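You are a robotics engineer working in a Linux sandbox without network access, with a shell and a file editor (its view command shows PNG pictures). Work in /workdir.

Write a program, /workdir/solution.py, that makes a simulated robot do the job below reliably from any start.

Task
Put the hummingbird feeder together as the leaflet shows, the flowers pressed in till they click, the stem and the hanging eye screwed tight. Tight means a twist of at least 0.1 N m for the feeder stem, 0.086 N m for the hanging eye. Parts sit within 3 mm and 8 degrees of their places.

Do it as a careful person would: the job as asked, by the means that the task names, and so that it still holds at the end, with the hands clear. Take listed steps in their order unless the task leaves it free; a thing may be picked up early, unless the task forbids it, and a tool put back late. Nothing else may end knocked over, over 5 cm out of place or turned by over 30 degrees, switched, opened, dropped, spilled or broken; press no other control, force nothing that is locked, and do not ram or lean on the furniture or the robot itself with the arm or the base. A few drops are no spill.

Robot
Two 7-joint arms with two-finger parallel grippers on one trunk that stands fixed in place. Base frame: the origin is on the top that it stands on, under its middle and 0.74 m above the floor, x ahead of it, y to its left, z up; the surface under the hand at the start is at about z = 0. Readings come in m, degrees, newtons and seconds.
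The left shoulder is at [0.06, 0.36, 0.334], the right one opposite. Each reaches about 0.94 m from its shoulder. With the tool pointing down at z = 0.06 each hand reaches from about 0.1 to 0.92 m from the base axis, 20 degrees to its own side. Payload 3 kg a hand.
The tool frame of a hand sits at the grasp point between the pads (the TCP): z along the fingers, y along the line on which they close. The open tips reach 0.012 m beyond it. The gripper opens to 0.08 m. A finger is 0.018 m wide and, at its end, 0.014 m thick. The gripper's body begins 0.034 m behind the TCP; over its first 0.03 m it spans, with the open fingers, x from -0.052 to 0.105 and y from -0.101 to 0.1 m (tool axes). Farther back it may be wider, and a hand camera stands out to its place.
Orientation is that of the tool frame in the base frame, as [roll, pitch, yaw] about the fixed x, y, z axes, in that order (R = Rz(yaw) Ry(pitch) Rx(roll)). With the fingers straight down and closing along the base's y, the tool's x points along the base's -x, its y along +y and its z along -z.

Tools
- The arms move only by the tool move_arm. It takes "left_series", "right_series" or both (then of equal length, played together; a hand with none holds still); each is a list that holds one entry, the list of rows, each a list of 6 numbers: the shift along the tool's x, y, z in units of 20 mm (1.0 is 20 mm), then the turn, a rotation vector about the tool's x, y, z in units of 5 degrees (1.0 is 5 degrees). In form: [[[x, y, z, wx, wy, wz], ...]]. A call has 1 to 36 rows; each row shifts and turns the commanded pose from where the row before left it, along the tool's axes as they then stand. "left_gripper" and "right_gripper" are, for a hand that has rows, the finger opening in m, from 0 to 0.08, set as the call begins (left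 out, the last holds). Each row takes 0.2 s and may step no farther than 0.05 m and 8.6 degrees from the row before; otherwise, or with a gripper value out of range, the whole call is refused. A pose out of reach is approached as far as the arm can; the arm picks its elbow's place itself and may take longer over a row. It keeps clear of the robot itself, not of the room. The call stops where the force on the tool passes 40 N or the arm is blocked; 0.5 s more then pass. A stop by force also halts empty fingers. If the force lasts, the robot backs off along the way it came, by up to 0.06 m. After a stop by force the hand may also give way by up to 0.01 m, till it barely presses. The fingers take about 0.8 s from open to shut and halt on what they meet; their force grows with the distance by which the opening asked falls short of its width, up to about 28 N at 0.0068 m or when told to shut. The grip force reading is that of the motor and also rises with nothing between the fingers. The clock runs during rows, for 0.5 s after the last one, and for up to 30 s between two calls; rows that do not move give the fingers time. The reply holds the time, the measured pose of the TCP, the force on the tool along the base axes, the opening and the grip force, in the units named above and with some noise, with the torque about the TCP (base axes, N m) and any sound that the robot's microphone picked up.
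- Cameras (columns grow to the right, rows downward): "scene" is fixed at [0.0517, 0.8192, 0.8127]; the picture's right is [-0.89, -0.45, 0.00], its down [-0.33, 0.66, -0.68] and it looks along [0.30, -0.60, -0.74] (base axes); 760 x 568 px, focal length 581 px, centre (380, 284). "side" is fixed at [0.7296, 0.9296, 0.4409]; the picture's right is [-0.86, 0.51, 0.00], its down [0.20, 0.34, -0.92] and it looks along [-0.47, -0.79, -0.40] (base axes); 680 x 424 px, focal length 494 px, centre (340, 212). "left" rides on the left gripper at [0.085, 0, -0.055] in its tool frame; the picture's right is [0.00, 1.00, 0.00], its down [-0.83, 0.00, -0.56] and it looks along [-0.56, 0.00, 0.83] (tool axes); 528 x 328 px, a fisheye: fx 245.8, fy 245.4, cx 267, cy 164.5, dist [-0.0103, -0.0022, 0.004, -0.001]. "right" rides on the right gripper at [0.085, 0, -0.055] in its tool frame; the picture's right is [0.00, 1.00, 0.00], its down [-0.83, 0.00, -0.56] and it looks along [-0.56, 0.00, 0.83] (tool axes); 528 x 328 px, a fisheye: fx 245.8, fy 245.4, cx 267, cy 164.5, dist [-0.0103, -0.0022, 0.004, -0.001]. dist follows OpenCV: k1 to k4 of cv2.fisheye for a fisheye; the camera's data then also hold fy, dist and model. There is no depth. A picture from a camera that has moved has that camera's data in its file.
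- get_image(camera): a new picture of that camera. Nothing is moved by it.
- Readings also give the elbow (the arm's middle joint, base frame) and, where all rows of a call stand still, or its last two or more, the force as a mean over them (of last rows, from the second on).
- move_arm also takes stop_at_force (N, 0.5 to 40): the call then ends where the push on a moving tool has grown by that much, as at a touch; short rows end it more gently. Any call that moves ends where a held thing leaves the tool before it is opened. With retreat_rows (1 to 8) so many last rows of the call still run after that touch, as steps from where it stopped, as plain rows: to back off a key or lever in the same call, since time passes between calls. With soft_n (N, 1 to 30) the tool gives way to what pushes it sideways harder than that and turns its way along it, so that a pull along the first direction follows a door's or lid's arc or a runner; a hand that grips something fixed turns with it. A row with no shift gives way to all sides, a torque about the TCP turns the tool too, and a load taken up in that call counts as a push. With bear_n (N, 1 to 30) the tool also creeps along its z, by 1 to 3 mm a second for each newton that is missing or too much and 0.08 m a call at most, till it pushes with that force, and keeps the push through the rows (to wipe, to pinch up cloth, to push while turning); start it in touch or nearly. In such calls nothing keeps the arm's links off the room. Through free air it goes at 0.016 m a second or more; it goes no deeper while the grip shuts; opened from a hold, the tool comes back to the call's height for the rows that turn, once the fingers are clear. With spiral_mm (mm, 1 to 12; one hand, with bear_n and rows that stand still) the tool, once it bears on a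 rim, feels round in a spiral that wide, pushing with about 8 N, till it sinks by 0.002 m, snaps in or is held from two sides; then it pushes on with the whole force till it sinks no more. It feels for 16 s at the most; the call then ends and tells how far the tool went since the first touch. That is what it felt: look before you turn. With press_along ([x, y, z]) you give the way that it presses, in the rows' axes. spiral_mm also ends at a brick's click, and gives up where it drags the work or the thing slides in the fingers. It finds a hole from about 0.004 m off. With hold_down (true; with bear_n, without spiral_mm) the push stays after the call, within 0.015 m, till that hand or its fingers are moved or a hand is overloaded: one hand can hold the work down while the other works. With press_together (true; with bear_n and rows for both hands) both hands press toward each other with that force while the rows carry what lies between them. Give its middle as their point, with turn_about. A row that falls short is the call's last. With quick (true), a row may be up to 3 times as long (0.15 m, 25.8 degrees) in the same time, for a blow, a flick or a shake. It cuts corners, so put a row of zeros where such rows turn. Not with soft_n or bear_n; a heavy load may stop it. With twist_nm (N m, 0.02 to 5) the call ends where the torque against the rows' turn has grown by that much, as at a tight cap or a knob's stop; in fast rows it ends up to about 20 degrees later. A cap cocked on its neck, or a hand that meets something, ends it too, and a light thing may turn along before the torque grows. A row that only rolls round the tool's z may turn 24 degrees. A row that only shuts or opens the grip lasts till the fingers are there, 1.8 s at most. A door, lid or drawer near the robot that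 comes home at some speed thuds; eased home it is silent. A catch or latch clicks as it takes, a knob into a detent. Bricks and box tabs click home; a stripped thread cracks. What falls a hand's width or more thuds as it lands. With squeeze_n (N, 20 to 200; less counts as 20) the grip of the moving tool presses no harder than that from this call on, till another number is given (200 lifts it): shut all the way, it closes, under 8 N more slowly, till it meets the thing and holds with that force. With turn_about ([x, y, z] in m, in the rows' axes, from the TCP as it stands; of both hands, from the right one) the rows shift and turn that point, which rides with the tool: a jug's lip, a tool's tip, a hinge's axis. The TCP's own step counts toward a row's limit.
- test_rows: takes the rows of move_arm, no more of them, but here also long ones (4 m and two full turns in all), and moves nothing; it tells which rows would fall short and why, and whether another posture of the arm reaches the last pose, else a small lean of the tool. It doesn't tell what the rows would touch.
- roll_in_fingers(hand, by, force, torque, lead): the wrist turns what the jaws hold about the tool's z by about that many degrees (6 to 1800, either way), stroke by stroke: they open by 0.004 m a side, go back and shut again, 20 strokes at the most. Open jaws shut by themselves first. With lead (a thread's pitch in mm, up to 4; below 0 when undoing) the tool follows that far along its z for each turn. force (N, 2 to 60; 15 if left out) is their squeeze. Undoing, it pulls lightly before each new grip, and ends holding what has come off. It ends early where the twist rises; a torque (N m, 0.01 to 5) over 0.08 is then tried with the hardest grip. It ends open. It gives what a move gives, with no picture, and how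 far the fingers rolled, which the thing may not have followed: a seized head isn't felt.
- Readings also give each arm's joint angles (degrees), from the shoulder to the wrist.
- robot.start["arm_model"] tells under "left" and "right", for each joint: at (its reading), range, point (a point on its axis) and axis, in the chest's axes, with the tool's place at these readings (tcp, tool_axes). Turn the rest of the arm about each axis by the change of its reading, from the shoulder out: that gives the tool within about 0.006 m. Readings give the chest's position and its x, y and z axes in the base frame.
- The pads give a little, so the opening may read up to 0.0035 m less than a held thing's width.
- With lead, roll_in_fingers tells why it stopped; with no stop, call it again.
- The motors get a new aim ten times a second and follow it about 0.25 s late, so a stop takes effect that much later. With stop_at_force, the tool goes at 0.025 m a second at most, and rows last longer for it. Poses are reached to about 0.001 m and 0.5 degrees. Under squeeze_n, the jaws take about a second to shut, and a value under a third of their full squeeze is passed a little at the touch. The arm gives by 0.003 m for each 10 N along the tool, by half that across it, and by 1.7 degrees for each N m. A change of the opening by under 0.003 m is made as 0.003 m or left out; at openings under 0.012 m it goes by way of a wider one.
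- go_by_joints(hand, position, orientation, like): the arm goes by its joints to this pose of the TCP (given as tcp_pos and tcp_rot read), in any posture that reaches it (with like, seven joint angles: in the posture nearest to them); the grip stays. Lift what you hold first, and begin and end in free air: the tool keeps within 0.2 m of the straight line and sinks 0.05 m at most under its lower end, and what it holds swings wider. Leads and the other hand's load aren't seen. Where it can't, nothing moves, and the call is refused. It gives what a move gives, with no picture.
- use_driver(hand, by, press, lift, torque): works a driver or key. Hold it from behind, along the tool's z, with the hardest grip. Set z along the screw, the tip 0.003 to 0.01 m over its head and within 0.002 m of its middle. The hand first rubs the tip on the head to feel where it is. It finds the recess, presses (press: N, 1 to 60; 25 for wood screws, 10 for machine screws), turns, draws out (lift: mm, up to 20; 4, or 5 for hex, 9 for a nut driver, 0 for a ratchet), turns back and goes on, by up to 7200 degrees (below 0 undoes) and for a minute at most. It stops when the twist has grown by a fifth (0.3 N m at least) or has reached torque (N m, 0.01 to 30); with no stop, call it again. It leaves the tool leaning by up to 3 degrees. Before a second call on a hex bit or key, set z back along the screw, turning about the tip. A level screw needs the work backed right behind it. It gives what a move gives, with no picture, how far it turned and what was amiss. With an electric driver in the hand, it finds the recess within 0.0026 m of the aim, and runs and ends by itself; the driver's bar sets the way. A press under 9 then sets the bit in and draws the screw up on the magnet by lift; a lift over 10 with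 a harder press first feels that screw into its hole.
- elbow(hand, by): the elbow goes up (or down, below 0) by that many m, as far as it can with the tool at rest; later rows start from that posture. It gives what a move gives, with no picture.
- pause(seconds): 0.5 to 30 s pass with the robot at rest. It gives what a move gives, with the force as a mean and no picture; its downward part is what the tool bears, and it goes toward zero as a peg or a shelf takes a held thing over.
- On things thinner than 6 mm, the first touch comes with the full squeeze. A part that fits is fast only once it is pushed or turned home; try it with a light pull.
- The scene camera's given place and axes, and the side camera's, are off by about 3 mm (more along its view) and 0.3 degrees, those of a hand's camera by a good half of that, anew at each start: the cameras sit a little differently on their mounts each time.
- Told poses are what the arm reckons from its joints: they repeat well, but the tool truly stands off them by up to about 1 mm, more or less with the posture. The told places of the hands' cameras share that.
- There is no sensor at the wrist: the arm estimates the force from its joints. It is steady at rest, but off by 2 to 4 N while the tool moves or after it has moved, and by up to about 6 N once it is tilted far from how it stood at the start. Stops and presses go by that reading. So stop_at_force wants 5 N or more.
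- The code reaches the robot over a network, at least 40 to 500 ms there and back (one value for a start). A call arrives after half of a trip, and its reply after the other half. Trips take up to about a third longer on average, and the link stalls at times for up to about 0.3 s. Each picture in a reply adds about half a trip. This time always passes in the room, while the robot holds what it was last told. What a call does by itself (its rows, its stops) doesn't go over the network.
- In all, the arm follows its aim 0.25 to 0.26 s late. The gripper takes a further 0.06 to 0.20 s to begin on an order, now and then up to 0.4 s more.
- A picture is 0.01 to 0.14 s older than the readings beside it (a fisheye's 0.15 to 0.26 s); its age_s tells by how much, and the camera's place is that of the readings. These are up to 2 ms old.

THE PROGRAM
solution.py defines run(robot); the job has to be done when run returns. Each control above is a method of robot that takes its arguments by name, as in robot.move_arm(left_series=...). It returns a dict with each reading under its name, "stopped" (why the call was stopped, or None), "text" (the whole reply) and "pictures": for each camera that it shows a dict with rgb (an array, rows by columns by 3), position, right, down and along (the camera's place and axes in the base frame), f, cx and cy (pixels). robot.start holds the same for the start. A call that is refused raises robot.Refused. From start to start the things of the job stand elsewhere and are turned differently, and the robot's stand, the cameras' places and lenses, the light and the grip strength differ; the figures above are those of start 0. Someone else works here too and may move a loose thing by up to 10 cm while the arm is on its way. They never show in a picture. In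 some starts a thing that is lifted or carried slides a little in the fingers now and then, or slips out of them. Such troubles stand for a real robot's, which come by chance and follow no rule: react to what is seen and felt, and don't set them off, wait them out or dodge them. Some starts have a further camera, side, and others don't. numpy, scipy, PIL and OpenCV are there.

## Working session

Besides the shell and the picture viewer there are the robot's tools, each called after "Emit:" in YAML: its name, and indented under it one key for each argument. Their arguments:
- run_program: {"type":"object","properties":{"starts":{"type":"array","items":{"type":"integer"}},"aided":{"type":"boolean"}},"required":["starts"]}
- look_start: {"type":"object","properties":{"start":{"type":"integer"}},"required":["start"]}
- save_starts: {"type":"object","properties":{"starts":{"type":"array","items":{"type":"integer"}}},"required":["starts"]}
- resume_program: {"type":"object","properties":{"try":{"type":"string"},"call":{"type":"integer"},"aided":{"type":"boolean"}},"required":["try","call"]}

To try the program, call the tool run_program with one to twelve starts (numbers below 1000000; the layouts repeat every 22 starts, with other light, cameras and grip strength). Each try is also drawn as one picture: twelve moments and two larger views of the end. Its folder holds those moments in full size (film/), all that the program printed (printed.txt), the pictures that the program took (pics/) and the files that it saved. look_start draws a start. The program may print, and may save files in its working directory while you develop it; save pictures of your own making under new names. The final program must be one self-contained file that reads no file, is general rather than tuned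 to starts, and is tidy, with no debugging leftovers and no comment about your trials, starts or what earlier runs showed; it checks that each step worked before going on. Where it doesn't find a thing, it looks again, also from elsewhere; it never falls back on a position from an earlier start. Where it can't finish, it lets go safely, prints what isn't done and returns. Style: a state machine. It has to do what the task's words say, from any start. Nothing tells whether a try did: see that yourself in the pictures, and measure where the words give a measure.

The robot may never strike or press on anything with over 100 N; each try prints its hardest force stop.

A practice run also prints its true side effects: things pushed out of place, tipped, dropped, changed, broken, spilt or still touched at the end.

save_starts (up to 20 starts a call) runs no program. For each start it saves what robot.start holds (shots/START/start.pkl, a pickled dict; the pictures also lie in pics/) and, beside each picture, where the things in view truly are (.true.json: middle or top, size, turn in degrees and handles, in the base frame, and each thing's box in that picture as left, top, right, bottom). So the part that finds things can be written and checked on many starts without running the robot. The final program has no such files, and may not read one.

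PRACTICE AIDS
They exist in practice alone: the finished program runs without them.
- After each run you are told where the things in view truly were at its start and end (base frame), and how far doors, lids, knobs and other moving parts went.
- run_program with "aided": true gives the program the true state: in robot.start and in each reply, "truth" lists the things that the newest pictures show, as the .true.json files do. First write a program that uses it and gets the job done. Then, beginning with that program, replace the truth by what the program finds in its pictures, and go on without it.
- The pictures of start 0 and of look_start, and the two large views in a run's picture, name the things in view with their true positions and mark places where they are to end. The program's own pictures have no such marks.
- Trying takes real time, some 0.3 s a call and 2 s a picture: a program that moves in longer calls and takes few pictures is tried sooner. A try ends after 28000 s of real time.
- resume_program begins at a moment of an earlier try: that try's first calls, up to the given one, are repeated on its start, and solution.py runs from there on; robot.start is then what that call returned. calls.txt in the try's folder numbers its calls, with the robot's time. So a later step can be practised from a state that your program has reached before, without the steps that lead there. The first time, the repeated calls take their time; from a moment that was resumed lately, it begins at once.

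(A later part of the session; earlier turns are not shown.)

```bash
cd /workdir; sed -n 1,400p src/p_job.py
```

```text
# --------------------------------------------------------------------------------------------
# The job
# --------------------------------------------------------------------------------------------

OVERLOOKS = {"left": [(0.3, 0.58, 0), (0.42, 0.36, 0), (0.42, 0.0, 0), (0.28, 0.12, 0)],
             "right": [(0.3, -0.58, 0), (0.42, -0.36, 0), (0.28, -0.12, 0)]}
BESIDE_ROBOT = {"left": [(0.04, 0.74, 90), (0.17, 0.7, 60), (0.28, 0.14, -50)],
                "right": [(0.04, -0.74, -90), (0.17, -0.7, -60), (0.28, -0.14, 50)]}
ROUND_FEEDER = np.array([(0.1, -0.1, 0), (0.1, 0.1, 0), (0.0, 0.0, 0)])
OTHER_PLACES = [(0, 0, 0), (0.06, 0.05, 0), (-0.02, -0.05, 0), (0.12, -0.03, 0)]
FAR_VIEWS = [(0.22, 50, 1.5), (0.28, 45, 2.0), (0.26, 60, 2.2), (0.36, 42, 3.0)]
TOP_VIEWS = [(0.2, 5, 0), (0.24, 5, 0.3), (0.22, 20, 0.4), (0.22, 35, 0.8), (0.3, 25, 1.4),
             *FAR_VIEWS]
SIDE_VIEWS = [(0.15, 34, 0), (0.17, 20, 0.3), (0.17, 50, 0.3), (0.22, 34, 0.6), (0.26, 20, 1.0),
              *FAR_VIEWS]
LOW_VIEWS = [(0.19, 68, 0), (0.22, 68, 0.2), (0.26, 70, 0.5), (0.22, 55, 0.6), (0.26, 55, 0.9),
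             (0.31, 65, 1.2), (0.3, 76, 1.4), (0.36, 72, 1.8), (0.43, 74, 2.6)]
SLIDES = [(0, 8, 0), (0, -4, 0), *product((-3, 0, 3), (0, 3), (-12, 0, 12))]
ON_TABLE = (3, 3, 1, 0.2, 0.2, 2)
ROUND_HOLE = sorted((np.array([i + j % 2 / 2, 0.87 * j, 0]) * 1.3 * MM
                     for i, j in product(range(-4, 5), range(-2, 3))),
                    key=lambda offset: np.hypot(offset[0], 1.8 * offset[1]))[:31]
FIRM_PUSH, LIGHT_PUSH, PULL = 4.5 * MM, 0.8 * MM, 8 * MM
GENTLE_STEP = 3.5 * MM
FLOWER_PUSHES = np.array([4, 9, 11, 14, 17]) * MM
PATIENCE = 80


class State(Enum):
    SURVEY = auto()
    CHOOSE = auto()
    SLIDE_BASIN = auto()
    INSPECT = auto()
    FETCH = auto()
    MAKE_ROOM = auto()
    RAKE = auto()
    PUT_DOWN = auto()
    HAND_OVER = auto()
    ALIGN = auto()
    INSERT = auto()
    START_THREAD = auto()
    RELEASE = auto()
    CHECK = auto()
    SCREW = auto()
    TIGHTEN = auto()
    CHECK_SCREW = auto()
    REVIEW = auto()
    RECOVER = auto()
    FINISH = auto()
    DONE = auto()


class Job:
    """The state machine. Each state is a method that returns the next state."""

    def __init__(self, robot):
        self.rig = Rig(robot)
        self.arms, self.world = self.rig.arms, self.rig.world
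        self.state = State.SURVEY
        self.thing = self.hand = self.seating = None
        self.watching = False
        self.views, self.poor_views, self.troubles = [], [], []
        self.surveys = self.slides = self.clearings = self.effort = 0
        self.facing = self.setback = None
        self.steps_at_review = STEPS

    def run(self):
        while self.state is not State.DONE:
            self.effort += 1
            if self.effort == PATIENCE:
                self.state = State.FINISH
            try:
                self.state = getattr(self, self.state.name.lower())()
            except (Setback, ValueError, IndexError) as setback:
                again = isinstance(setback, NoWay) and str(setback) != self.setback
                self.setback = str(setback)
                if self.effort >= PATIENCE:
                    self.state = State.DONE
                elif not again:
                    self.state = State.RECOVER

    @property
    def step(self):
        return self.world.steps_left()[0]

    @property
    def load(self):
        return self.rig.load[self.hand]

    def survey(self):
        """Looks over the table, and beside the robot too if the next part is missing. With a part
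        in one hand, the other one only looks for the feeder."""
        world = self.world
        if not self.surveys:
            for hand in HANDS:
                T = self.arms.tool(hand)
                self.arms.line(hand, moved(T, UP * (0.4 - T[2, 3])))
        self.surveys += 1
        if any(self.rig.load.values()):
            world.locate_feeder(world.chart(self.look_over_feeder(OTHER[self.hand])))
            return State.CHOOSE
        views = self.look_over(OVERLOOKS)
        world.survey(views)
        if self.facing is None:
            self.facing = heading(world.basin[:, 0])
        if world.steps_left() and not self.unfinished() and not self.options():
            world.survey(views + self.look_over(BESIDE_ROBOT))
        return State.CHOOSE

    def look_over(self, places):
        """Pictures from high above these places, each time a little off in another way."""
        rig, views = self.rig, []
        offset = np.array(OTHER_PLACES[(self.surveys - 1) % len(OTHER_PLACES)])
        for hand in places:
            rig.park(OTHER[hand])
            for place in places[hand]:
                reach = rig.reach(rig.space(hand), overlook(*(place + offset)))
                if reach and rig.try_travel(hand, reach):
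                    views.append(rig.look(hand))
        if len(views) < 2:
            raise Setback("the arms find no place to look from")
        return views

    def look_over_feeder(self, hand):
        return self.look_over({hand: (*self.world.basin[:2, 3], 0) + ROUND_FEEDER})

    def options(self):
        return [thing for thing in self.world.loose if self.step.part in thing.kinds]

    def unfinished(self):
        """The part that stands on its thread and is not yet tight, if there is one."""
        return next((thing for thing in self.world.seated if not thing.fast), None)

    def choose(self):
        """Goes on with the part in hand, or picks the loose thing that is likeliest to serve."""
        world = self.world
        if any(self.rig.load.values()):
            fit_to_seat = self.load.thing.part is self.step.part and self.load.setbacks < 3
            return State.ALIGN if fit_to_seat else State.PUT_DOWN
        if world.steps_left() != self.steps_at_review:
            return State.REVIEW
        if not world.steps_left():
            return State.FINISH
        world.stuck, self.thing = None, self.unfinished()
        if self.thing:
            return State.SCREW if self.thing.to_turn > 0 else State.TIGHTEN
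        if cramping(world.basin[:2, 3]) > 0.025 and self.slides < 3 and not world.count(COVERS):
            return State.SLIDE_BASIN
        if not self.options():
            raise Setback(f"no {self.step.part.name} is to be seen")
        self.thing = min(self.options(), key=lambda thing: (
            self.troubles_with(thing) + np.linalg.norm(thing.centre - world.basin[:3, 3])))
        return State.INSPECT

    def slide_basin(self):
        """Slides the basin away from the robot, so that the hands get to all its sockets."""
        rig, arms, world = self.rig, self.arms, self.world
        self.slides += 1
        plan = plan_slide(rig)
        if plan is None:
            return State.CHOOSE
        hand = self.hand = plan.hand
        rig.park(OTHER[hand])
        rig.travel(hand, plan.reach)
        fit = best_fit(BASIN, [world.basin], [rig.look(hand)], world.known([BASIN]))
        if fit.support < 0.4:
            raise Setback("the basin cannot be made out")
        self.close_on(BASINS, fit.T @ plan.grip.T, plan)
        arms.line(hand, moved(arms.aim[hand], plan.way), stop_at_force=15)
        self.let_go(plan.opening)
        return State.SURVEY

    def troubles_with(self, thing):
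        return sum(np.linalg.norm(thing.centre - place) < 0.03 for place in self.troubles)

    def look_at(self, thing, choices, unlike=()):
        """A picture of the thing by the handier camera, from elsewhere than those other views."""
        rig, centre, screens = self.rig, thing.centre, self.world.known([thing])
        reaches = {hand: rig.viewpoint(rig.own_space(hand), centre, choices, screens,
                                       lambda eye: likeness(eye, centre, unlike)) for hand in HANDS}
        hand = min(HANDS, key=lambda hand: reaches[hand].cost + 0.7 * rig.is_parked(hand)
                   if reaches[hand] else np.inf)
        rig.park(OTHER[hand])
        rig.travel(hand, reaches[hand])
        return rig.look(hand)

    def inspect(self):
        """Finds out from two sides how the thing and its neighbours lie."""
        world, thing = self.world, self.thing
        farther = 0.0 if thing.small else 0.06
        self.views = []
        for choices in (TOP_VIEWS, SIDE_VIEWS):
            self.views.append(self.look_at(thing, [(d + farther, *more) for d, *more in choices],
                                           self.views + self.poor_views[-4:]))
            if len(self.views) == 1:
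                world.restock(self.views, thing.centre)
                if thing not in world.loose:
                    return State.CHOOSE
        near = [other for other in world.loose if other is not thing and other.small
                and np.linalg.norm((other.centre - thing.centre)[:2]) < 0.1 + farther]
        found = world.identify(thing, self.views)
        if sum(world.identify(other, self.views) for other in near) and not found:
            found = world.identify(thing, self.views)
        self.poor_views = [] if found and len(thing.kinds) == 1 else self.poor_views + self.views
        if not found:
            raise Setback(f"the {thing.part.name} cannot be made out")
        if world.stuck or (thing.part is self.step.part and not self.accept()):
            return State.FETCH
        self.troubles.append(thing.centre)
        return State.CHOOSE

    def fetch(self):
        """Takes the thing, after a last look from just above it."""
        rig, arms, world, thing = self.rig, self.arms, self.world, self.thing
        plan = plan_fetch(rig, self.step, thing)
        if plan is None:
            return State.MAKE_ROOM
        hand = self.hand = plan.hand
        rig.park(OTHER[hand])
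        rig.travel(hand, plan.reach)
        views, blockers = [rig.look(hand)] + self.views, world.known([thing])
        fit = refine([Fit(thing.part.shape, thing.T, (3, 3, 0.7, 2, 2, 4))], views, blockers, slack=1)
        T = fit.T @ plan.grip.T
        rig.failed_poses.append((hand, T))
        if fit.supports[0] < 0.6 and appraise(fit, thing.part, views[:1], blockers).purities[0] < 0.3:
            self.troubles.append(thing.centre)
            return State.INSPECT
        self.close_on(thing.part, T, plan)
        world.loose.remove(thing)
        rig.load[hand] = Load(thing, inv(arms.tool(hand)) @ fit.T, arms.opening(hand))
        low, high = way_up(thing, T, plan.rise)
        arms.line(hand, low)
        arms.shut(hand)
        arms.line(hand, high)
        rig.check_hold(hand)
        rig.failed_poses.pop()
        as_planned = (-3 * MM < arms.opening(hand) - plan.grip.width < 2 * MM
                      and self.find_load([rig.look(hand)]).supports.max() > 0.4)
        return {plan_seat: State.ALIGN, plan_meeting: State.HAND_OVER, plan_sweep: State.RAKE,
                plan_laying: State.PUT_DOWN}[plan.onward if as_planned else plan_laying]

    def close_on(self, part, T, plan):
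        """Brings the fingers round the part, to this tool pose, and shuts them: only lightly in an
        awkward grip, which may wedge the part against the table."""
        arms, hand = self.arms, self.hand
        arms.line(hand, T @ shift(z=-0.03), opening=plan.opening)
        arms.line(hand, T, stop_at_force=10)
        if gap_between(arms.tool(hand), T)[0] > 4 * MM:
            raise Setback(f"the fingers met something at the {part.name}")
        arms.shut(hand, FULL_SQUEEZE if plan.grip.fitting else LIGHT_SQUEEZE)
        if arms.opening(hand) < 1.5 * MM:
            raise Setback(f"the fingers missed the {part.name}")

    def make_room(self):
        """No hand can take the thing. Its fellows go first, which may clear the way; after that
        its neighbours are laid elsewhere, and the stem is fetched to rake it out."""
        world, thing = self.world, self.thing
        gaps = {other: shape_gap(as_balls([thing.centre], 0), [other.body()])
                for other in world.loose if other is not thing}
        helpful = [other for other in sorted(gaps, key=gaps.get)
                   if gaps[other] < 0.03 or other.part is STEMS]
        if world.stuck or not helpful:
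            raise Setback(f"there is no room to take the {thing.part.name}")
        self.troubles.append(thing.centre)
        if self.troubles_with(thing) < 2:
            return State.CHOOSE
        world.stuck, self.thing = thing, helpful[self.clearings % len(helpful)]
        self.clearings += 1
        return State.INSPECT

    def rake(self):
        """Pushes the stuck thing into the open with the nut of the stem."""
        rig, arms, hand, stuck = self.rig, self.arms, self.hand, self.world.stuck
        plan = plan_sweep(rig, self.step, hand, self.load)
        if plan:
            planned = self.load.T
            rig.park(OTHER[hand])
            rig.travel(hand, plan.reach)
            self.find_load([rig.look(hand)])
            slid = plan.poses[0][:3, :3] @ (self.load.T - planned)[:3, 3]
            for T in plan.poses:
                if not arms.line(hand, moved(T, -slid), stop_at_force=12):
                    break
            short = np.linalg.norm((plan.poses[-1] - arms.aim[hand])[:2, 3])
            stuck.T, stuck.posed = pose(stuck.centre + plan.way * max(plan.length - short, 0)), False
            rig.failed_poses.append((hand, plan.nut))
            arms.line(hand, lifted(arms.aim[hand]))
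            rig.check_hold(hand)
            self.find_load([rig.look(hand)])
        return State.PUT_DOWN

    def find_load(self, views):
        """Corrects the pose of the part in the hand, which may have slid or turned there; gives
        its pose in the first view."""
        tool, load, blockers = self.arms.tool(self.hand), self.load, self.world.known()

        def slid(x=0, z=0, degrees=0):
            T = shift(x * MM, 0, z * MM) @ turn(1, degrees) @ load.T
            return refine([load.expect(tool, T, SLID)], views, blockers, slack=1.5)

        fit, other = refine([load.fit(tool)], views, blockers, slack=1.5), slid()
        if max(fit.supports.min(), other.supports.min()) < 0.6:
            other = max([other] + [slid(*guess) for guess in SLIDES], key=Fit.merit)
        if other.merit() > 1.3 * fit.merit() and other.supports.max() > 0.4:
            fit, load.taken = other, inv(tool) @ other.T
        if fit.supports.max() > 0.4:
            load.T = inv(tool) @ fit.T
        return fit

    def put_down(self):
        """Lays the part down in the open, from where it can be taken in a better way."""
        rig, arms, hand, load = self.rig, self.arms, self.hand, self.load
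        plan = plan_laying(rig, self.step, hand, load)
        if plan is None:
            raise Setback(f"there is no room to lay the {load.thing.part.name} down")
        rig.park(OTHER[hand])
        rig.travel(hand, plan.reach)
        arms.line(hand, moved(plan.T, UP * 0.015))
        arms.line(hand, plan.T, stop_at_force=8)
        arms.grip(hand, plan.opening)
        rig.load[hand] = self.world.stuck = None
        thing = self.thing = load.thing
        thing.T = arms.tool(hand) @ load.T
        if thing.small:
            thing.T, thing.posed = pose(thing.centre), False
        self.world.loose.append(thing)
        rig.layings.append(thing.centre[:2])
        arms.line(hand, arms.aim[hand] @ shift(z=-WITHDRAW))
        arms.line(hand, moved(arms.aim[hand], UP * 0.03), opening=WIDE_OPEN)
        return State.INSPECT

    def hand_over(self):
        """Passes the part to the other hand, which takes it by its upper end."""
        rig, arms, giver, load = self.rig, self.arms, self.hand, self.load
        plan = plan_meeting(rig, self.step, giver, load)
        if plan is None:
            return State.PUT_DOWN
        taker = plan.hand
        rig.park(taker)
        rig.travel(giver, plan.giving)
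        rig.travel(taker, plan.reach)
        for back in (0.03, 0.0):
            fit = self.find_load([rig.look(taker), rig.look(giver)])
            if fit.supports.max() < 0.4:
                raise Setback(f"the {load.thing.part.name} cannot be made out in the hand")
            T = fit.T @ plan.grip.T
            if not arms.line(taker, T @ shift(z=-back), opening=plan.opening, stop_at_force=8):
                raise Setback(f"the fingers met something at the {load.thing.part.name}")
        arms.shut(taker)
        if not -4 * MM < arms.opening(taker) - plan.grip.width < 3 * MM:
            raise Setback(f"the fingers missed the {load.thing.part.name}")
        arms.grip(giver, load.width + 9 * MM)
        rig.load[giver] = None
        rig.load[taker] = Load(load.thing, inv(arms.tool(taker)) @ fit.T, arms.opening(taker))
        self.hand = taker
        arms.line(giver, arms.aim[giver] @ shift(z=-STANDOFF))
        arms.grip(giver, WIDE_OPEN)
        rig.check_hold(taker)
        self.find_load([rig.look(taker), rig.look(giver)])
        return State.RAKE if self.world.stuck else State.ALIGN

    def seat_pose(self, height):
        """The tool pose that holds the part so far above its seat."""
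        seat = self.world.base(self.step) @ self.seating.place
        if self.step.spins is ANY_SPIN:
            held = self.arms.tool(self.hand) @ self.load.T
            seat = seat @ turn(2, heading((inv(seat) @ held)[:, 0]))
        return moved(seat @ inv(self.load.T), UP * height)

    def align(self):
        """Brings the part over its place; both cameras tell how it stands to that place."""
        rig, arms, world, step, hand = self.rig, self.arms, self.world, self.step, self.hand
        self.seating = plan_seat(rig, step, hand, self.load)
        if self.seating is None:
            return State.HAND_OVER
        rig.park(OTHER[hand])
        rig.travel(hand, self.seating.reach)
        entry = moved(world.base(step) @ self.seating.place, UP * (step.depth + 3 * MM))[:3, 3]
        if step.thread:
            arms.wind(hand, entry, min(20 - arms.wrist_room(hand, -1), -1))
        self.watch(entry)
        for height in (HOVER, 0.008):
            arms.line(hand, self.seat_pose(step.depth + height))
            rig.check_hold(hand)
            self.measure()
        arms.line(hand, self.seat_pose(step.depth + 3 * MM))
        return State.INSERT

    def watch(self, entry):
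        """Puts the other hand's camera where it sees the point from the side."""
        rig, hand = self.rig, self.hand
        space = rig.space(OTHER[hand])
        way = [self.seat_pose(z) for z in np.linspace(self.seating.slide, self.step.depth + HOVER, 4)]
        holder = [body for T in way for body in hand_shapes(T, self.seating.opening)]
        space.other_hand += holder + [(PALM, way[0] @ shift(z=-WITHDRAW))]
        if self.step.thread:
            space.other_hand += [(PALM, wound(way[0], entry, a)) for a in range(30, 360, 30)]
        low = self.seat_pose(self.step.depth)
```

```bash
cd /workdir; sed -n 400,700p src/p_job.py
```

```text
        low = self.seat_pose(self.step.depth)
        own = unit((apply(low, CAMERA_MOUNT[:3, 3]) - entry) * (1, 1, 0))
        for _ in range(9):
            reach = rig.viewpoint(
                space, entry, LOW_VIEWS, self.world.known() + hand_shapes(low, self.load.width),
                lambda eye: (1.5 * (own @ unit((eye - entry) * (1, 1, 0))) ** 2
                             + likeness(eye, entry, self.poor_views[-2:])))
            in_view = reach is not None and reach.cost < 7
            self.watching = in_view and rig.try_travel(OTHER[hand], reach)
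            if self.watching or not in_view:
                break

    def both_views(self):
        hands = (self.hand, OTHER[self.hand]) if self.watching else (self.hand,)
        return [self.rig.look(hand) for hand in hands]

    def fit_with_base(self, fit, views):
        """Refines the fit of the part together with one of its base, which it gives."""
        shape = self.step.base
        under = Fit(shape, self.world.base(self.step), ON_TABLE)
        refine([fit, under], views, [body for body in self.world.known([self.thing])
                                     if body[0] is not shape], slack=1.5)
        return under

    def measure(self):
        """Corrects the pose of the part in the hand and that of the feeder by new pictures."""
        views = self.both_views()
        self.find_load(views)
        tool = self.arms.tool(self.hand)
        held = self.load.fit(tool)
        under = self.fit_with_base(held, views)
        if held.supports.max() < 0.2 or (under.supports.max() < 0.28 and self.step.base is BASIN):
            self.poor_views += views[1:]
            raise Setback(f"the {self.step.part.name} and its place cannot be made out")
        if held.supports.max() > 0.4:
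            self.load.T = inv(tool) @ held.T
        if under.supports.max() > 0.4 or self.step.base is BASIN:
            self.world.move_feeder(under.T @ inv(under.guess), held.T[:3, 3])
        else:
            self.world.follow_feeder(views)

    def height(self):
        """How far above its seat the part in the hand is."""
        return self.arms.tool(self.hand)[2, 3] - self.seat_pose(0)[2, 3]

    def insert(self):
        """Lowers the part into its place. If it meets the rim, it feels for the hole round it,
        farthest along the pads, where the part may have slid. A thread is tried in any case."""
        arms, step, hand = self.arms, self.step, self.hand
        arms.clicks, clear = 0, step.depth + 3 * MM
        offsets = apply(turn(2, heading(arms.aim[hand][:, 1]) - 90), ROUND_HOLE + ROUND_HOLE[:1])
        for number, offset in enumerate(offsets):
            if number:
                clear = max(clear, self.height() + 3 * MM)
                arms.play(hand, [moved(arms.aim[hand], UP * 3 * MM),
                                 moved(self.seat_pose(clear), offset)])
                if number % 6 == 0:
                    self.measure()
                    arms.line(hand, moved(self.seat_pose(clear), offset))
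            bottom = moved(self.seat_pose(self.seating.slide or -4 * MM), offset)
            arms.line(hand, bottom, GENTLE_STEP, stop_at_force=10)
            self.rig.check_hold(hand)
            entered = self.press_home() if step.part is FLOWERS else self.height() < step.entered
            if entered or (step.thread and number == len(ROUND_HOLE)):
                self.load.T = moved(self.load.T, -offset @ arms.aim[hand][:3, :3])
                return State.START_THREAD if step.thread else State.RELEASE
        raise Setback(f"the {step.part.name} does not go into its place")

    def press_home(self):
        """Presses the flower down till it clicks; tells whether it did. Once its peg is in the
        port, it is pressed harder and harder, and taken anew in case it is wedged."""
        arms, hand = self.arms, self.hand
        for number, push in enumerate(FLOWER_PUSHES):
            if arms.clicks or (number and self.height() > self.step.entered):
                break
            if number > 1:
                arms.press(hand, 0)
                arms.grip(hand, self.load.width + 4 * MM)
                arms.shut(hand)
            arms.press(hand, push)
        arms.press(hand, 0)
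        return arms.clicks > 0

    def stroke(self, axis, degrees, push, **options):
        """Turns the part in the fingers clockwise; the push keeps the feeder from turning along.
        Tells by how many degrees the hand went."""
        arms, hand = self.arms, self.hand
        arms.line(hand, moved(arms.aim[hand], -UP * push))
        turned = arms.wind(hand, axis, degrees, PITCH, **options)
        arms.relax(hand)
        return turned

    def start_thread(self):
        """Gives the part its first stroke. If the thread has caught, the feeder comes along when
        the part is pulled up a little."""
        arms, world, step, hand = self.arms, self.world, self.step, self.hand
        turned = self.stroke((arms.aim[hand] @ self.load.T)[:3, 3], arms.wrist_room(hand, 1),
                             FIRM_PUSH)
        low, base = arms.aim[hand], world.base(step)
        arms.line(hand, moved(low, UP * PULL))
        views, blockers = self.both_views(), [b for b in world.known() if b[0] is not step.base]
        fit = max((refine([Fit(step.base, moved(base, UP * z), (1.5, 1.5, 3, 1, 1, 2))], views,
                          blockers, slack=1.5) for z in (0, PULL)), key=Fit.merit)
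        if fit.supports.max() > 0.4 and fit.T[2, 3] - base[2, 3] < 0.35 * PULL:
            raise Setback(f"the thread of the {step.part.name} has not caught")
        arms.line(hand, low)
        self.load.thing.fast, self.load.thing.to_turn = False, step.thread.degrees + 30 - turned
        return State.RELEASE

    def release(self):
        """Lets go and draws the hand back."""
        load = self.load
        self.thing, load.thing.T = load.thing, self.seat_pose(0) @ load.T
        self.rig.load[self.hand] = None
        (self.world.loose if self.thing.fast else self.world.seated).append(self.thing)
        self.let_go(self.seating.opening)
        self.seating = None
        return State.CHECK if self.thing.fast else State.SCREW

    def let_go(self, opening):
        arms, hand = self.arms, self.hand
        arms.grip(hand, opening)
        arms.line(hand, arms.aim[hand] @ shift(z=-WITHDRAW))
        arms.line(hand, moved(arms.aim[hand], UP * 0.02), opening=WIDE_OPEN)

    def check(self):
        """Looks whether the part sits in its place; if that is in doubt, it is inspected."""
        fit = Fit(self.thing.part.shape, self.thing.T, (3, 3, 3, 5, 5, 5))
        under = self.fit_with_base(fit, self.both_views())
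        if under.supports.max() > 0.4:
            self.world.move_feeder(under.T @ inv(under.guess), fit.T[:3, 3])
        self.thing.T = fit.T
        return State.CHOOSE if fit.supports.max() > 0.45 and self.accept() else State.INSPECT

    def accept(self):
        """Counts the thing as seated if it is; tells whether."""
        if self.thing.part is not self.step.part or not self.world.seat(self.thing, self.step):
            return False
        self.note_progress()
        return True

    def note_progress(self):
        self.effort = self.clearings = 0
        self.poor_views, self.rig.layings = [], []

    def come_to_thread(self, candidates):
        """Puts the open fingers round the part that stands on its thread."""
        rig, thing = self.rig, self.thing
        plan = plan_turning(rig, thing, candidates)
        if plan is None:
            raise Setback(f"there is no room to turn the {thing.part.name}")
        hand = self.hand = plan.hand
        rig.park(OTHER[hand])
        rig.travel(hand, plan.reach)
        for back in (0.03, 0.0):
            self.centre_fingers(plan, back)
        return plan

    def centre_fingers(self, plan, back=0.0):
        """Looks where the feeder stands now, and brings the fingers to their grip at the spin that
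        the hand has, or that far short of it."""
        arms, hand, thing = self.arms, self.hand, self.thing
        self.world.follow_feeder([self.rig.look(hand)])
        arms.aim[hand] = arms.tool(hand)
        T = moved(thing.T @ plan.grip.T, UP * PITCH * max(thing.to_turn, 0) / 360)
        T = wound(T, thing.T[:3, 3], heading(T[:, 1]) - heading(arms.aim[hand][:, 1]))
        if not arms.line(hand, T @ shift(z=-back), opening=plan.opening, stop_at_force=10):
            raise Setback(f"the fingers met something at the {thing.part.name}")

    def shut_on_thread(self, plan):
        self.arms.shut(self.hand, THREAD_SQUEEZE)
        if not -4 * MM < self.arms.opening(self.hand) - plan.grip.width < 3 * MM:
            raise Setback(f"the fingers missed the {self.thing.part.name}")

    def screw(self):
        """Runs the part down its thread, stroke by stroke."""
        arms, thing = self.arms, self.thing
        plan = self.come_to_thread(self.step.thread.running)
        hand = plan.hand
        while thing.to_turn > 0:
            lacking = thing.to_turn + 10 - arms.wrist_room(hand, 1)
            if lacking > 0:
                arms.wind(hand, thing.T[:3, 3], -min(lacking, arms.wrist_room(hand, -1)), step=20)
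                self.centre_fingers(plan)
            self.shut_on_thread(plan)
            turned = self.stroke(thing.T[:3, 3], min(thing.to_turn + 1, arms.wrist_room(hand, 1)),
                                 FIRM_PUSH)
            thing.to_turn -= turned
            arms.grip(hand, plan.opening)
            if thing.to_turn > 0 and turned < 20:
                raise Setback(f"the hand has no room to turn the {thing.part.name}")
        self.let_go(plan.opening)
        return State.TIGHTEN

    def tighten(self):
        """At the end of its thread the part takes the feeder along under a light push. It is then
        turned under a firm push till the pads slip, and the feeder is set back as it faced."""
        arms, world, thing = self.arms, self.world, self.thing
        plan = self.come_to_thread(self.step.thread.firm)
        hand, axis = plan.hand, thing.T[:3, 3]
        self.shut_on_thread(plan)
        arms.line(hand, moved(arms.aim[hand], -UP * LIGHT_PUSH))
        for _ in range(2):
            arms.wind(hand, axis, 24, PITCH, step=4)
            if world.follow_feeder([self.rig.look(hand)]) > 3:
                break
        else:
            thing.to_turn = 120.0
            arms.relax(hand)
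            self.let_go(plan.opening)
            return State.SCREW
        self.stroke(thing.T[:3, 3], 22, FIRM_PUSH - LIGHT_PUSH, step=3)
        world.follow_feeder([self.rig.look(hand)])
        strayed, axis = min(wrap(self.facing - heading(world.basin[:, 0])), 60), thing.T[:3, 3]
        if strayed > 8:
            arms.line(hand, moved(arms.aim[hand], UP * PULL / 2))
            world.move_feeder(wound(np.eye(4), axis, arms.wind(hand, axis, -strayed, step=4)), axis)
            arms.line(hand, moved(arms.aim[hand], -UP * PULL / 2))
        self.let_go(plan.opening)
        return State.CHECK_SCREW

    def check_screw(self):
        """Looks from the side whether the tight part has come down to its seat."""
        world, thing = self.world, self.thing
        world.follow_feeder([self.rig.look(self.hand)])
        view = self.look_at(thing, LOW_VIEWS, self.poor_views[-4:])
        fits = [Fit(thing.part.shape, thing.T @ turn(2, a), (1.5, 1.5, 3, 1, 1, 20))
                for a in range(0, max(thing.part.period, 1), 30)]
        fit, under = max(((fit, self.fit_with_base(fit, [view])) for fit in fits),
                         key=lambda pair: pair[0].merit())
        proud = (inv(under.T @ self.step.places[0]) @ fit.T)[2, 3]
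        if fit.support < 0.3 or proud > 2.2 * MM:
            self.poor_views.append(view)
            thing.to_turn = 120.0
            raise Setback(f"the {thing.part.name} is not seen to be down on its seat")
        thing.fast = True
        self.note_progress()
        return State.CHOOSE

    def review(self):
        """After each step, looks whether the perches, which nothing holds down, are still there."""
        self.steps_at_review = self.world.steps_left()
        nearer = "left" if self.world.basin[1, 3] > 0 else "right"
        lost = self.world.lost_perches(self.look_over_feeder(nearer))
        return State.SURVEY if lost else State.CHOOSE

    def recover(self):
        """Draws both hands back from whatever they are at, to look at everything anew. With a part
        in hand, every other try goes without that."""
        rig, arms = self.rig, self.arms
        if self.thing:
            self.troubles.append(self.thing.centre)
        for hand in sorted(HANDS, key=lambda hand: rig.load[hand] is not None):
            load, T = rig.load[hand], arms.tool(hand)
            if load:
                load.setbacks += 1
                rise = 0.03 * (T[2, 3] < 0.3)
                if self.seating:
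                    rig.failed_poses.append((hand, self.seat_pose(0)))
                    rise = max(rise, self.step.depth + HOVER - self.height())
                arms.line(hand, moved(T, UP * rise))
            elif not rig.is_parked(hand):
                arms.relax(hand)
                arms.grip(hand, arms.opening(hand) + 8 * MM)
                arms.line(hand, T @ shift(z=-WITHDRAW), stop_at_force=15)
                arms.grip(hand, WIDE_OPEN)
        self.seating = self.world.stuck = None
        at_once = any(load and load.setbacks % 2 for load in rig.load.values())
        return State.CHOOSE if at_once else State.SURVEY

    def finish(self):
        """Tells what is not done, lays down what is still held, and takes the hands clear."""
        for step in self.world.steps_left():
            print(f"Not done: {len(step.places) - self.world.count(step.part)} x {step.part.name}")
        if self.world.steps_left():
            print(f"The last setback: {self.setback}")
        self.effort = PATIENCE
        if any(self.rig.load.values()):
            with suppress(Setback):
                self.put_down()
        if any(self.rig.load.values()):
            T = self.arms.tool(self.hand)
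            self.arms.line(self.hand, moved(T, -UP * T[2, 3]), stop_at_force=8)
            self.rig.load[self.hand] = None
            self.let_go(self.arms.opening(self.hand) + 9 * MM)
        for hand in HANDS:
            with suppress(Setback):
                self.rig.park(hand)
        return State.DONE


def run(robot):
    Job(robot).run()
```

```bash
cd /workdir; cat src/m_rig.py; sed -n 1,200p src/n_choose.py
```

```text
# --------------------------------------------------------------------------------------------
# The arms in the room: safe moves and looks
# --------------------------------------------------------------------------------------------

PARKING = {"left": (0.3, 0.58), "right": (0.3, -0.58)}
AS_TAKEN, SLID = (0.8, 0.8, 0.6, 0.6, 0.6, 3), (2, 0.5, 2, 0.8, 6, 3)


def overlook(x, y, yaw=0):
    """The tool pose whose camera looks down on this place from high up."""
    return (shift(x, y, 0.46) @ turn(2, yaw) @ turn(1, CAMERA_SLANT - 5) @ DOWN
            @ pose(-CAMERA_MOUNT[:3, 3]))


class Load:
    """A thing in a hand, its pose in the tool frame now and as it was taken, and the opening that
    held it at first."""

    def __init__(self, thing, T, width):
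        self.thing, self.T, self.taken, self.width = thing, T, T, width
        self.setbacks = 0

    def body(self):
        return self.thing.part.shape, self.T

    def expect(self, tool, T, sigma):
        """A fit that expects the thing at this pose in the tool frame. The spin of a part that is
        nearly round is never well known."""
        part = self.thing.part
        fit = Fit(part.shape, tool @ T, sigma, tool[:3, :3])
        if 0 < part.period < 360:
            fit.stiffness[3:, 3:] @= np.eye(3) - 0.85 * np.outer(fit.T[:3, 2], fit.T[:3, 2])
        return fit

    def fit(self, tool):
        """A fit that expects the thing to sit in the fingers as it was taken."""
        fit = self.expect(tool, self.taken, AS_TAKEN)
        fit.T = tool @ self.T
        return fit


class Rig:
    def __init__(self, robot):
        self.arms, self.world = Arms(robot), World()
        self.load = dict.fromkeys(HANDS)
        self.shunned = {hand: [] for hand in HANDS}
        self.failed_poses, self.layings = [], []
        self.parking = {}
        for hand in HANDS:
            options = postures(hand, overlook(*PARKING[hand]))
            self.parking[hand] = Reach(options[np.argmin(posture_cost(options))], 0.0)

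    def hand_bodies(self, hand):
        T, load = self.arms.tool(hand), self.load[hand]
        return hand_shapes(T, self.arms.opening(hand)) + (
            [(load.body()[0], T @ load.T)] if load else [])

    def space(self, hand, without=(), other_joints=None, other_opening=WIDE_OPEN):
        """The room for this arm, with the other one as it stands, or in the given posture."""
        other = OTHER[hand]
        if other_joints is None:
            other_joints, bodies = self.arms.joints(other), self.hand_bodies(other)
        else:
            bodies = hand_shapes(tool_pose(other, other_joints), other_opening)
        return Space(hand, self.world.obstacles(without), self.world.wall,
                     robot_balls(other, other_joints, WIDE_OPEN)[0], bodies)

    def own_space(self, hand, without=()):
        """The room for this arm once the other one is parked."""
        return self.space(hand, without, self.parking[OTHER[hand]].joints)

    def dislike(self, hand):
        """A cost for postures like those to which no way was found."""
        return lambda joints: sum(5.0 * (np.abs(joints - bad).max(axis=1) < 30)
                                  for bad in self.shunned[hand])

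    def failures(self, hand, T):
        """How often the hand has been at about this pose in vain."""
        return sum(hand == other and np.less(gap_between(T, F), (0.015, 25)).all()
                   for other, F in self.failed_poses)

    def reach(self, space, start, ends=(), opening=WIDE_OPEN, load=None, **options):
        return find_reach(space, self.arms.joints(space.hand), start, list(ends), opening, load,
                          self.dislike(space.hand), **options)

    def viewpoint(self, space, point, choices, screens, penalty=None):
        return find_view(space, self.arms.joints(space.hand), point, choices, screens, penalty,
                         self.dislike(space.hand))

    def try_travel(self, hand, reach):
        """Goes through free air to the posture of the reach; tells whether there was a way."""
        arms, load = self.arms, self.load[hand]
        if np.abs(reach.joints - arms.joints(hand)).max() < 1:
            return True
        refused = []
        while len(refused) < 4:
            route = find_route(self.space(hand), arms.joints(hand), reach.joints,
                               arms.opening(hand), load and load.body(), refused)
            if route is None:
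                break
            for goal in route:
                leg = np.array([arms.joints(hand), goal])
                if not all(self.swing(hand, joints) for joints in short_legs(hand, *leg)):
                    refused.append(leg)
                    break
            else:
                return True
        self.shunned[hand].append(reach.joints)
        return False

    def travel(self, hand, reach):
        if reach is None or not self.try_travel(hand, reach):
            raise NoWay(f"the {hand} arm has no way for its next move")

    def swing(self, hand, joints):
        """Goes to the posture by the joints; tells whether the robot agreed to."""
        if not self.arms.swing(hand, joints):
            return False
        self.check_hold(hand)
        if self.arms.reply["stopped"]:
            raise Setback(f"the {hand} arm was stopped: {self.arms.reply['stopped']}")
        return True

    def check_hold(self, hand):
        load = self.load[hand]
        if load and self.arms.opening(hand) < min(0.4 * load.width, 2 * MM):
            self.load[hand] = None
            raise Setback(f"the {load.thing.part.name} has left the fingers")

    def is_parked(self, hand):
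        return gap_between(self.arms.tool(hand), overlook(*PARKING[hand]))[0] < 0.01

    def park(self, hand):
        """Takes the arm out of the way; if the other one blocks it, that one goes first."""
        if not self.is_parked(hand) and not self.try_travel(hand, self.parking[hand]):
            self.travel(OTHER[hand], self.parking[OTHER[hand]])
            self.travel(hand, self.parking[hand])

    def look(self, hand):
        """A picture of that hand's camera, taken at rest."""
        arms, other = self.arms, OTHER[hand]
        picture = arms.picture(hand)
        blockers = [(PALM_BODY, arms.tool(hand)), (PALM, arms.tool(other)), *FIXTURES,
                    *((FINGER_SHADOW, arms.tool(h) @ F)
                      for h in HANDS for F in finger_poses(arms.opening(h)))]
        balls = np.concatenate([robot_balls(h, arms.joints(h), WIDE_OPEN)[0] for h in HANDS])
        return View(picture, arms.tool(hand) @ arms.mount[hand], blockers, balls)


# --------------------------------------------------------------------------------------------
# Choosing grips, seats and meeting places
# --------------------------------------------------------------------------------------------

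STANDOFF = 0.07
HOVER = 0.04
WITHDRAW = 0.045
PINCH_LEANS = [(0, 0), (-22, 0), (22, 0), (-40, 0), (40, 0), (-55, 0),
               *product((0, -25, -48), (-14, 14))]
MEETING_POINTS = [(0.44, 0.0, 0.33), (0.5, 0.0, 0.39)]


class Plan:
    """A hand, the posture in which it starts, its opening, and what else a move needs."""

    def __init__(self, hand, reach, cost, opening, **more):
        self.hand, self.reach, self.cost, self.opening = hand, reach, cost, opening
        self.__dict__.update(more)


def shoulder(hand):
    return sided(hand, pose(SHOULDER))[:2, 3]


def openings(width):
    """The openings with which to come at something this wide, and their costs."""
    return [(round(min(width + 2 * slack * MM, WIDE_OPEN), 4), cost)
            for slack, cost in ((8, 0.0), (4.5, 0.15), (2.5, 0.45))]


def way_in(T):
    return np.array([T @ shift(z=-back) for back in (0, 0.012, 0.03)])


def own_gap(part, poses, opening):
    return shape_gap(carried(poses, hand_skin(round(opening, 4))), [(part.shape, np.eye(4))]).min()


@lru_cache(maxsize=None)
def is_sound(part, grip):
    """Whether the fingers get to this grip and shut without meeting the part elsewhere."""
    return (own_gap(part, way_in(grip.T), openings(grip.width)[-1][0]) > 0
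            and own_gap(part, grip.T, grip.width + 1.2 * MM) > 0)


def pinches(thing):
    """Grips from all sides above that catch whatever of the part comes between the pads."""
    shape, found = thing.part.shape, []
    cloud = apply(thing.T, shape.cloud)
    cores = thinned(np.array([shape.middle] + [solid.middle for solid in shape.solids]), 0.012)
    for core, yaw, (pitch, roll) in product(cores, range(0, 360, 15), PINCH_LEANS):
        T = pose(apply(thing.T, core)) @ turn(2, yaw) @ turn(1, pitch) @ turn(0, roll) @ DOWN
        tips = apply(T, [(x, y, 0.012) for x in (-0.009, 0.009) for y in (-0.032, 0.032)])
        T = T @ shift(z=min(0, (tips[:, 2].min() - cloud[:, 2].min() - 2 * MM) / -T[2, 2]))
        local = apply(inv(T), cloud)
        local = local[(np.abs(local[:, 0]) < 9.5 * MM) & (local[:, 2] < 12 * MM)]
        if len(local) < 30:
            continue
        low, high = local[:, 1].min(), local[:, 1].max()
        a, b = (local[np.abs(local[:, 1] - y) < 0.5 * MM].mean(axis=0) for y in (low, high))
        skew, spare = angle(b - a, (0, 1, 0)), min(10 * MM - max(a[2], b[2]), 3 * MM)
        if skew < 35 and spare > 0 and high - low < 0.06:
            found.append(Grip(inv(thing.T) @ T @ shift(y=(low + high) / 2), round(high - low, 3),
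                              0.02 * skew + 30 * max(abs(a[0]), abs(b[0])), False, spare))
    return found


def as_takeable(space, thing, grip):
    """The grip as it can be taken where the thing lies, as (added cost, grip, opening), or None."""
    last, narrowest = grip.backed(grip.spare), openings(grip.width)[-1][0]
    if space.hand_gap([thing.T @ last.T], narrowest)[0] < 0 or not is_sound(thing.part, grip):
        return None
    variants = [(grip.backed(by), opening, cost) for opening, cost in openings(grip.width)
                for by in np.linspace(0, grip.spare, 4)]
    for variant, opening, cost in sorted(variants, key=lambda v: v[0].cost + v[2]):
        gap = space.hand_gap(way_in(thing.T @ variant.T), opening).min()
        if gap > 1.0 * MM:
            return variant.cost - grip.cost + cost + 80 * max(0.004 - gap, 0), variant, opening
    return None


def ranked_grips(rig, thing, candidates):
    """The grips from above as (cost, cost of the best posture, hand, grip), the handiest first.
    Those like one that has failed come last."""
    found = []
    for grip in candidates:
        T = thing.T @ grip.T
        if T[2, 2] > -0.3 or apply(T, PALM.corners)[:, 2].min() < 0 or shoulder_gap(T) < 0:
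            continue
        for hand in HANDS:
            cost = grip.cost + 0.3 * (angle(T[:3, 2], -UP) / 45) ** 2 + 2 * rig.failures(hand, T)
            found.append((cost, posture_cost(postures(hand, T, step=10)).min(initial=np.inf), hand,
                          grip))
    return sorted((option for option in found if option[1] < np.inf),
                  key=lambda option: option[0] + 2 * option[1])


def lifted(T, rise=0.07):
    return moved(T, UP * rise)


def way_up(thing, T, rise):
    """The tool poses that lift the thing: first just off the table, and aslant if it lies so close
    to a shoulder that it would catch on the arm."""
    outward = min((thing.centre[:2] - shoulder(hand) for hand in HANDS), key=np.linalg.norm)
    lack = max(4 * MM - sleeve_gap(apply(thing.T, thing.part.shape.cloud)), 0)
    clear = moved(T, np.append(lack * unit(outward), 0))
    return [lifted(clear, 8 * MM + lack), lifted(clear, rise)]


def ways_onward(rig, thing):
    """What can be done with the thing once it is taken, the best first: (the planner for that,
    a function that gives the grips, how many grips are enough to compare)."""
    every = thing.part.grips
    fitting = [grip for grip in every if grip.fitting]
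    laying = [(plan_laying, lambda: every + pinches(thing) if thing.small else every, 4)]
    if rig.world.stuck and thing.part is not STEMS:
        return laying
    ways = [(plan_sweep, lambda: fitting[::4], 1) if rig.world.stuck
            else (plan_seat, lambda: fitting, 6)]
    if thing.T[2, 2] < 0.5 or not thing.small or rig.layings:
        ways.append((plan_meeting, lambda: every, 2))
    return ways + laying


def plan_fetch(rig, step, thing):
    """The best way to take the thing: to seat it at once, or else to hand it over, or else to
    lay it down in the open; the stem may serve as a rake. The plan's onward tells which."""
    spaces = {hand: rig.own_space(hand, [thing]) for hand in HANDS}
    on_feeder = np.linalg.norm((thing.centre - rig.world.basin[:3, 3])[:2]) < 0.02
    best, rise = None, max(0.07, on_feeder * (step.depth + 0.02))
    for number, (onward, candidates, enough) in enumerate(ways_onward(rig, thing)):
        tried = 0
        for cost, posture, hand, grip in ranked_grips(rig, thing, candidates()):
            cost += 3 * number + 2 * len(rig.layings) * (onward is plan_laying)
            if tried > (enough if best and best.cost < 6 + 3 * number else 30) or (
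                    best and cost + 2 * posture + 0.8 > best.cost):
                break
            room = as_takeable(spaces[hand], thing, grip)
            if room is None:
                continue
            cost, grip, opening = cost + room[0], *room[1:]
            T = thing.T @ grip.T
            reach = rig.reach(spaces[hand], T @ shift(z=-STANDOFF), [T, *way_up(thing, T, rise)])
            if reach is None or (best and cost + reach.cost + 0.5 > best.cost):
                continue
            tried += 1
            then = onward(rig, step, hand, Load(thing, inv(grip.T), grip.width))
            if then and (best is None or cost + reach.cost + then.cost < best.cost):
                best = Plan(hand, reach, cost + reach.cost + then.cost, opening, grip=grip,
                            onward=onward, rise=rise)
        if best and best.cost < 6 + 3 * number:
            break
    return best


def release_pose(step, seat, load, space):
    """How far above its seat the part has to be let go, and with which opening; None if the
    hand finds no room there."""
    for slide in np.arange(0, step.part.slide + MM, 3 * MM):
        T = moved(seat @ inv(load.T), UP * slide)
        for opening, cost in openings(load.width)[1:]:
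            gap = space.hand_gap(way_in(T), opening).min()
            if gap > 0.3 * MM and space.hand_gap([T], round(load.width, 4))[0] > 0.3 * MM:
                return slide, opening, cost + 25 * slide + 40 * max(0.004 - gap, 0)
    return None


def plan_seat(rig, step, hand, load):
    """The best free place and spin at which this hand can seat its load."""
    world, space = rig.world, rig.own_space(hand, [load.thing])
    base = world.base(step)
    places = [place @ spin for place in world.free_places(step) for spin in step.spins]
    natural = turn(2, heading(base[:2, 3] - shoulder(hand))) @ DOWN
    from_watcher = unit(base[:2, 3] - shoulder(OTHER[hand]))
    places.sort(key=lambda place: gap_between(base @ place @ inv(load.T), natural)[1])
    best, tried = None, 0
    for place in places[::max(1, len(places) // 24)]:
        release = release_pose(step, base @ place, load, space)
        if release is None:
            continue
        slide, opening, cost = release
        T = base @ place @ inv(load.T)
        end, failures = moved(T, UP * slide), rig.failures(hand, T)
        cost += 1.5 * max(T[:2, 2] @ from_watcher - 0.2, 0) + failures
        reach = rig.reach(space, moved(T, UP * (step.depth + HOVER)),
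                          [end, end @ shift(z=-WITHDRAW)], load.width, load.body())
        if reach:
            tried += not failures
            if best is None or cost + reach.cost < best.cost:
                best = Plan(hand, reach, cost + reach.cost, opening, place=place, slide=slide)
            if tried > 3:
                break
    return best


def second_grips(load):
    """The fitting grips that another hand can take on a held part, as (cost, grip, opening)."""
```

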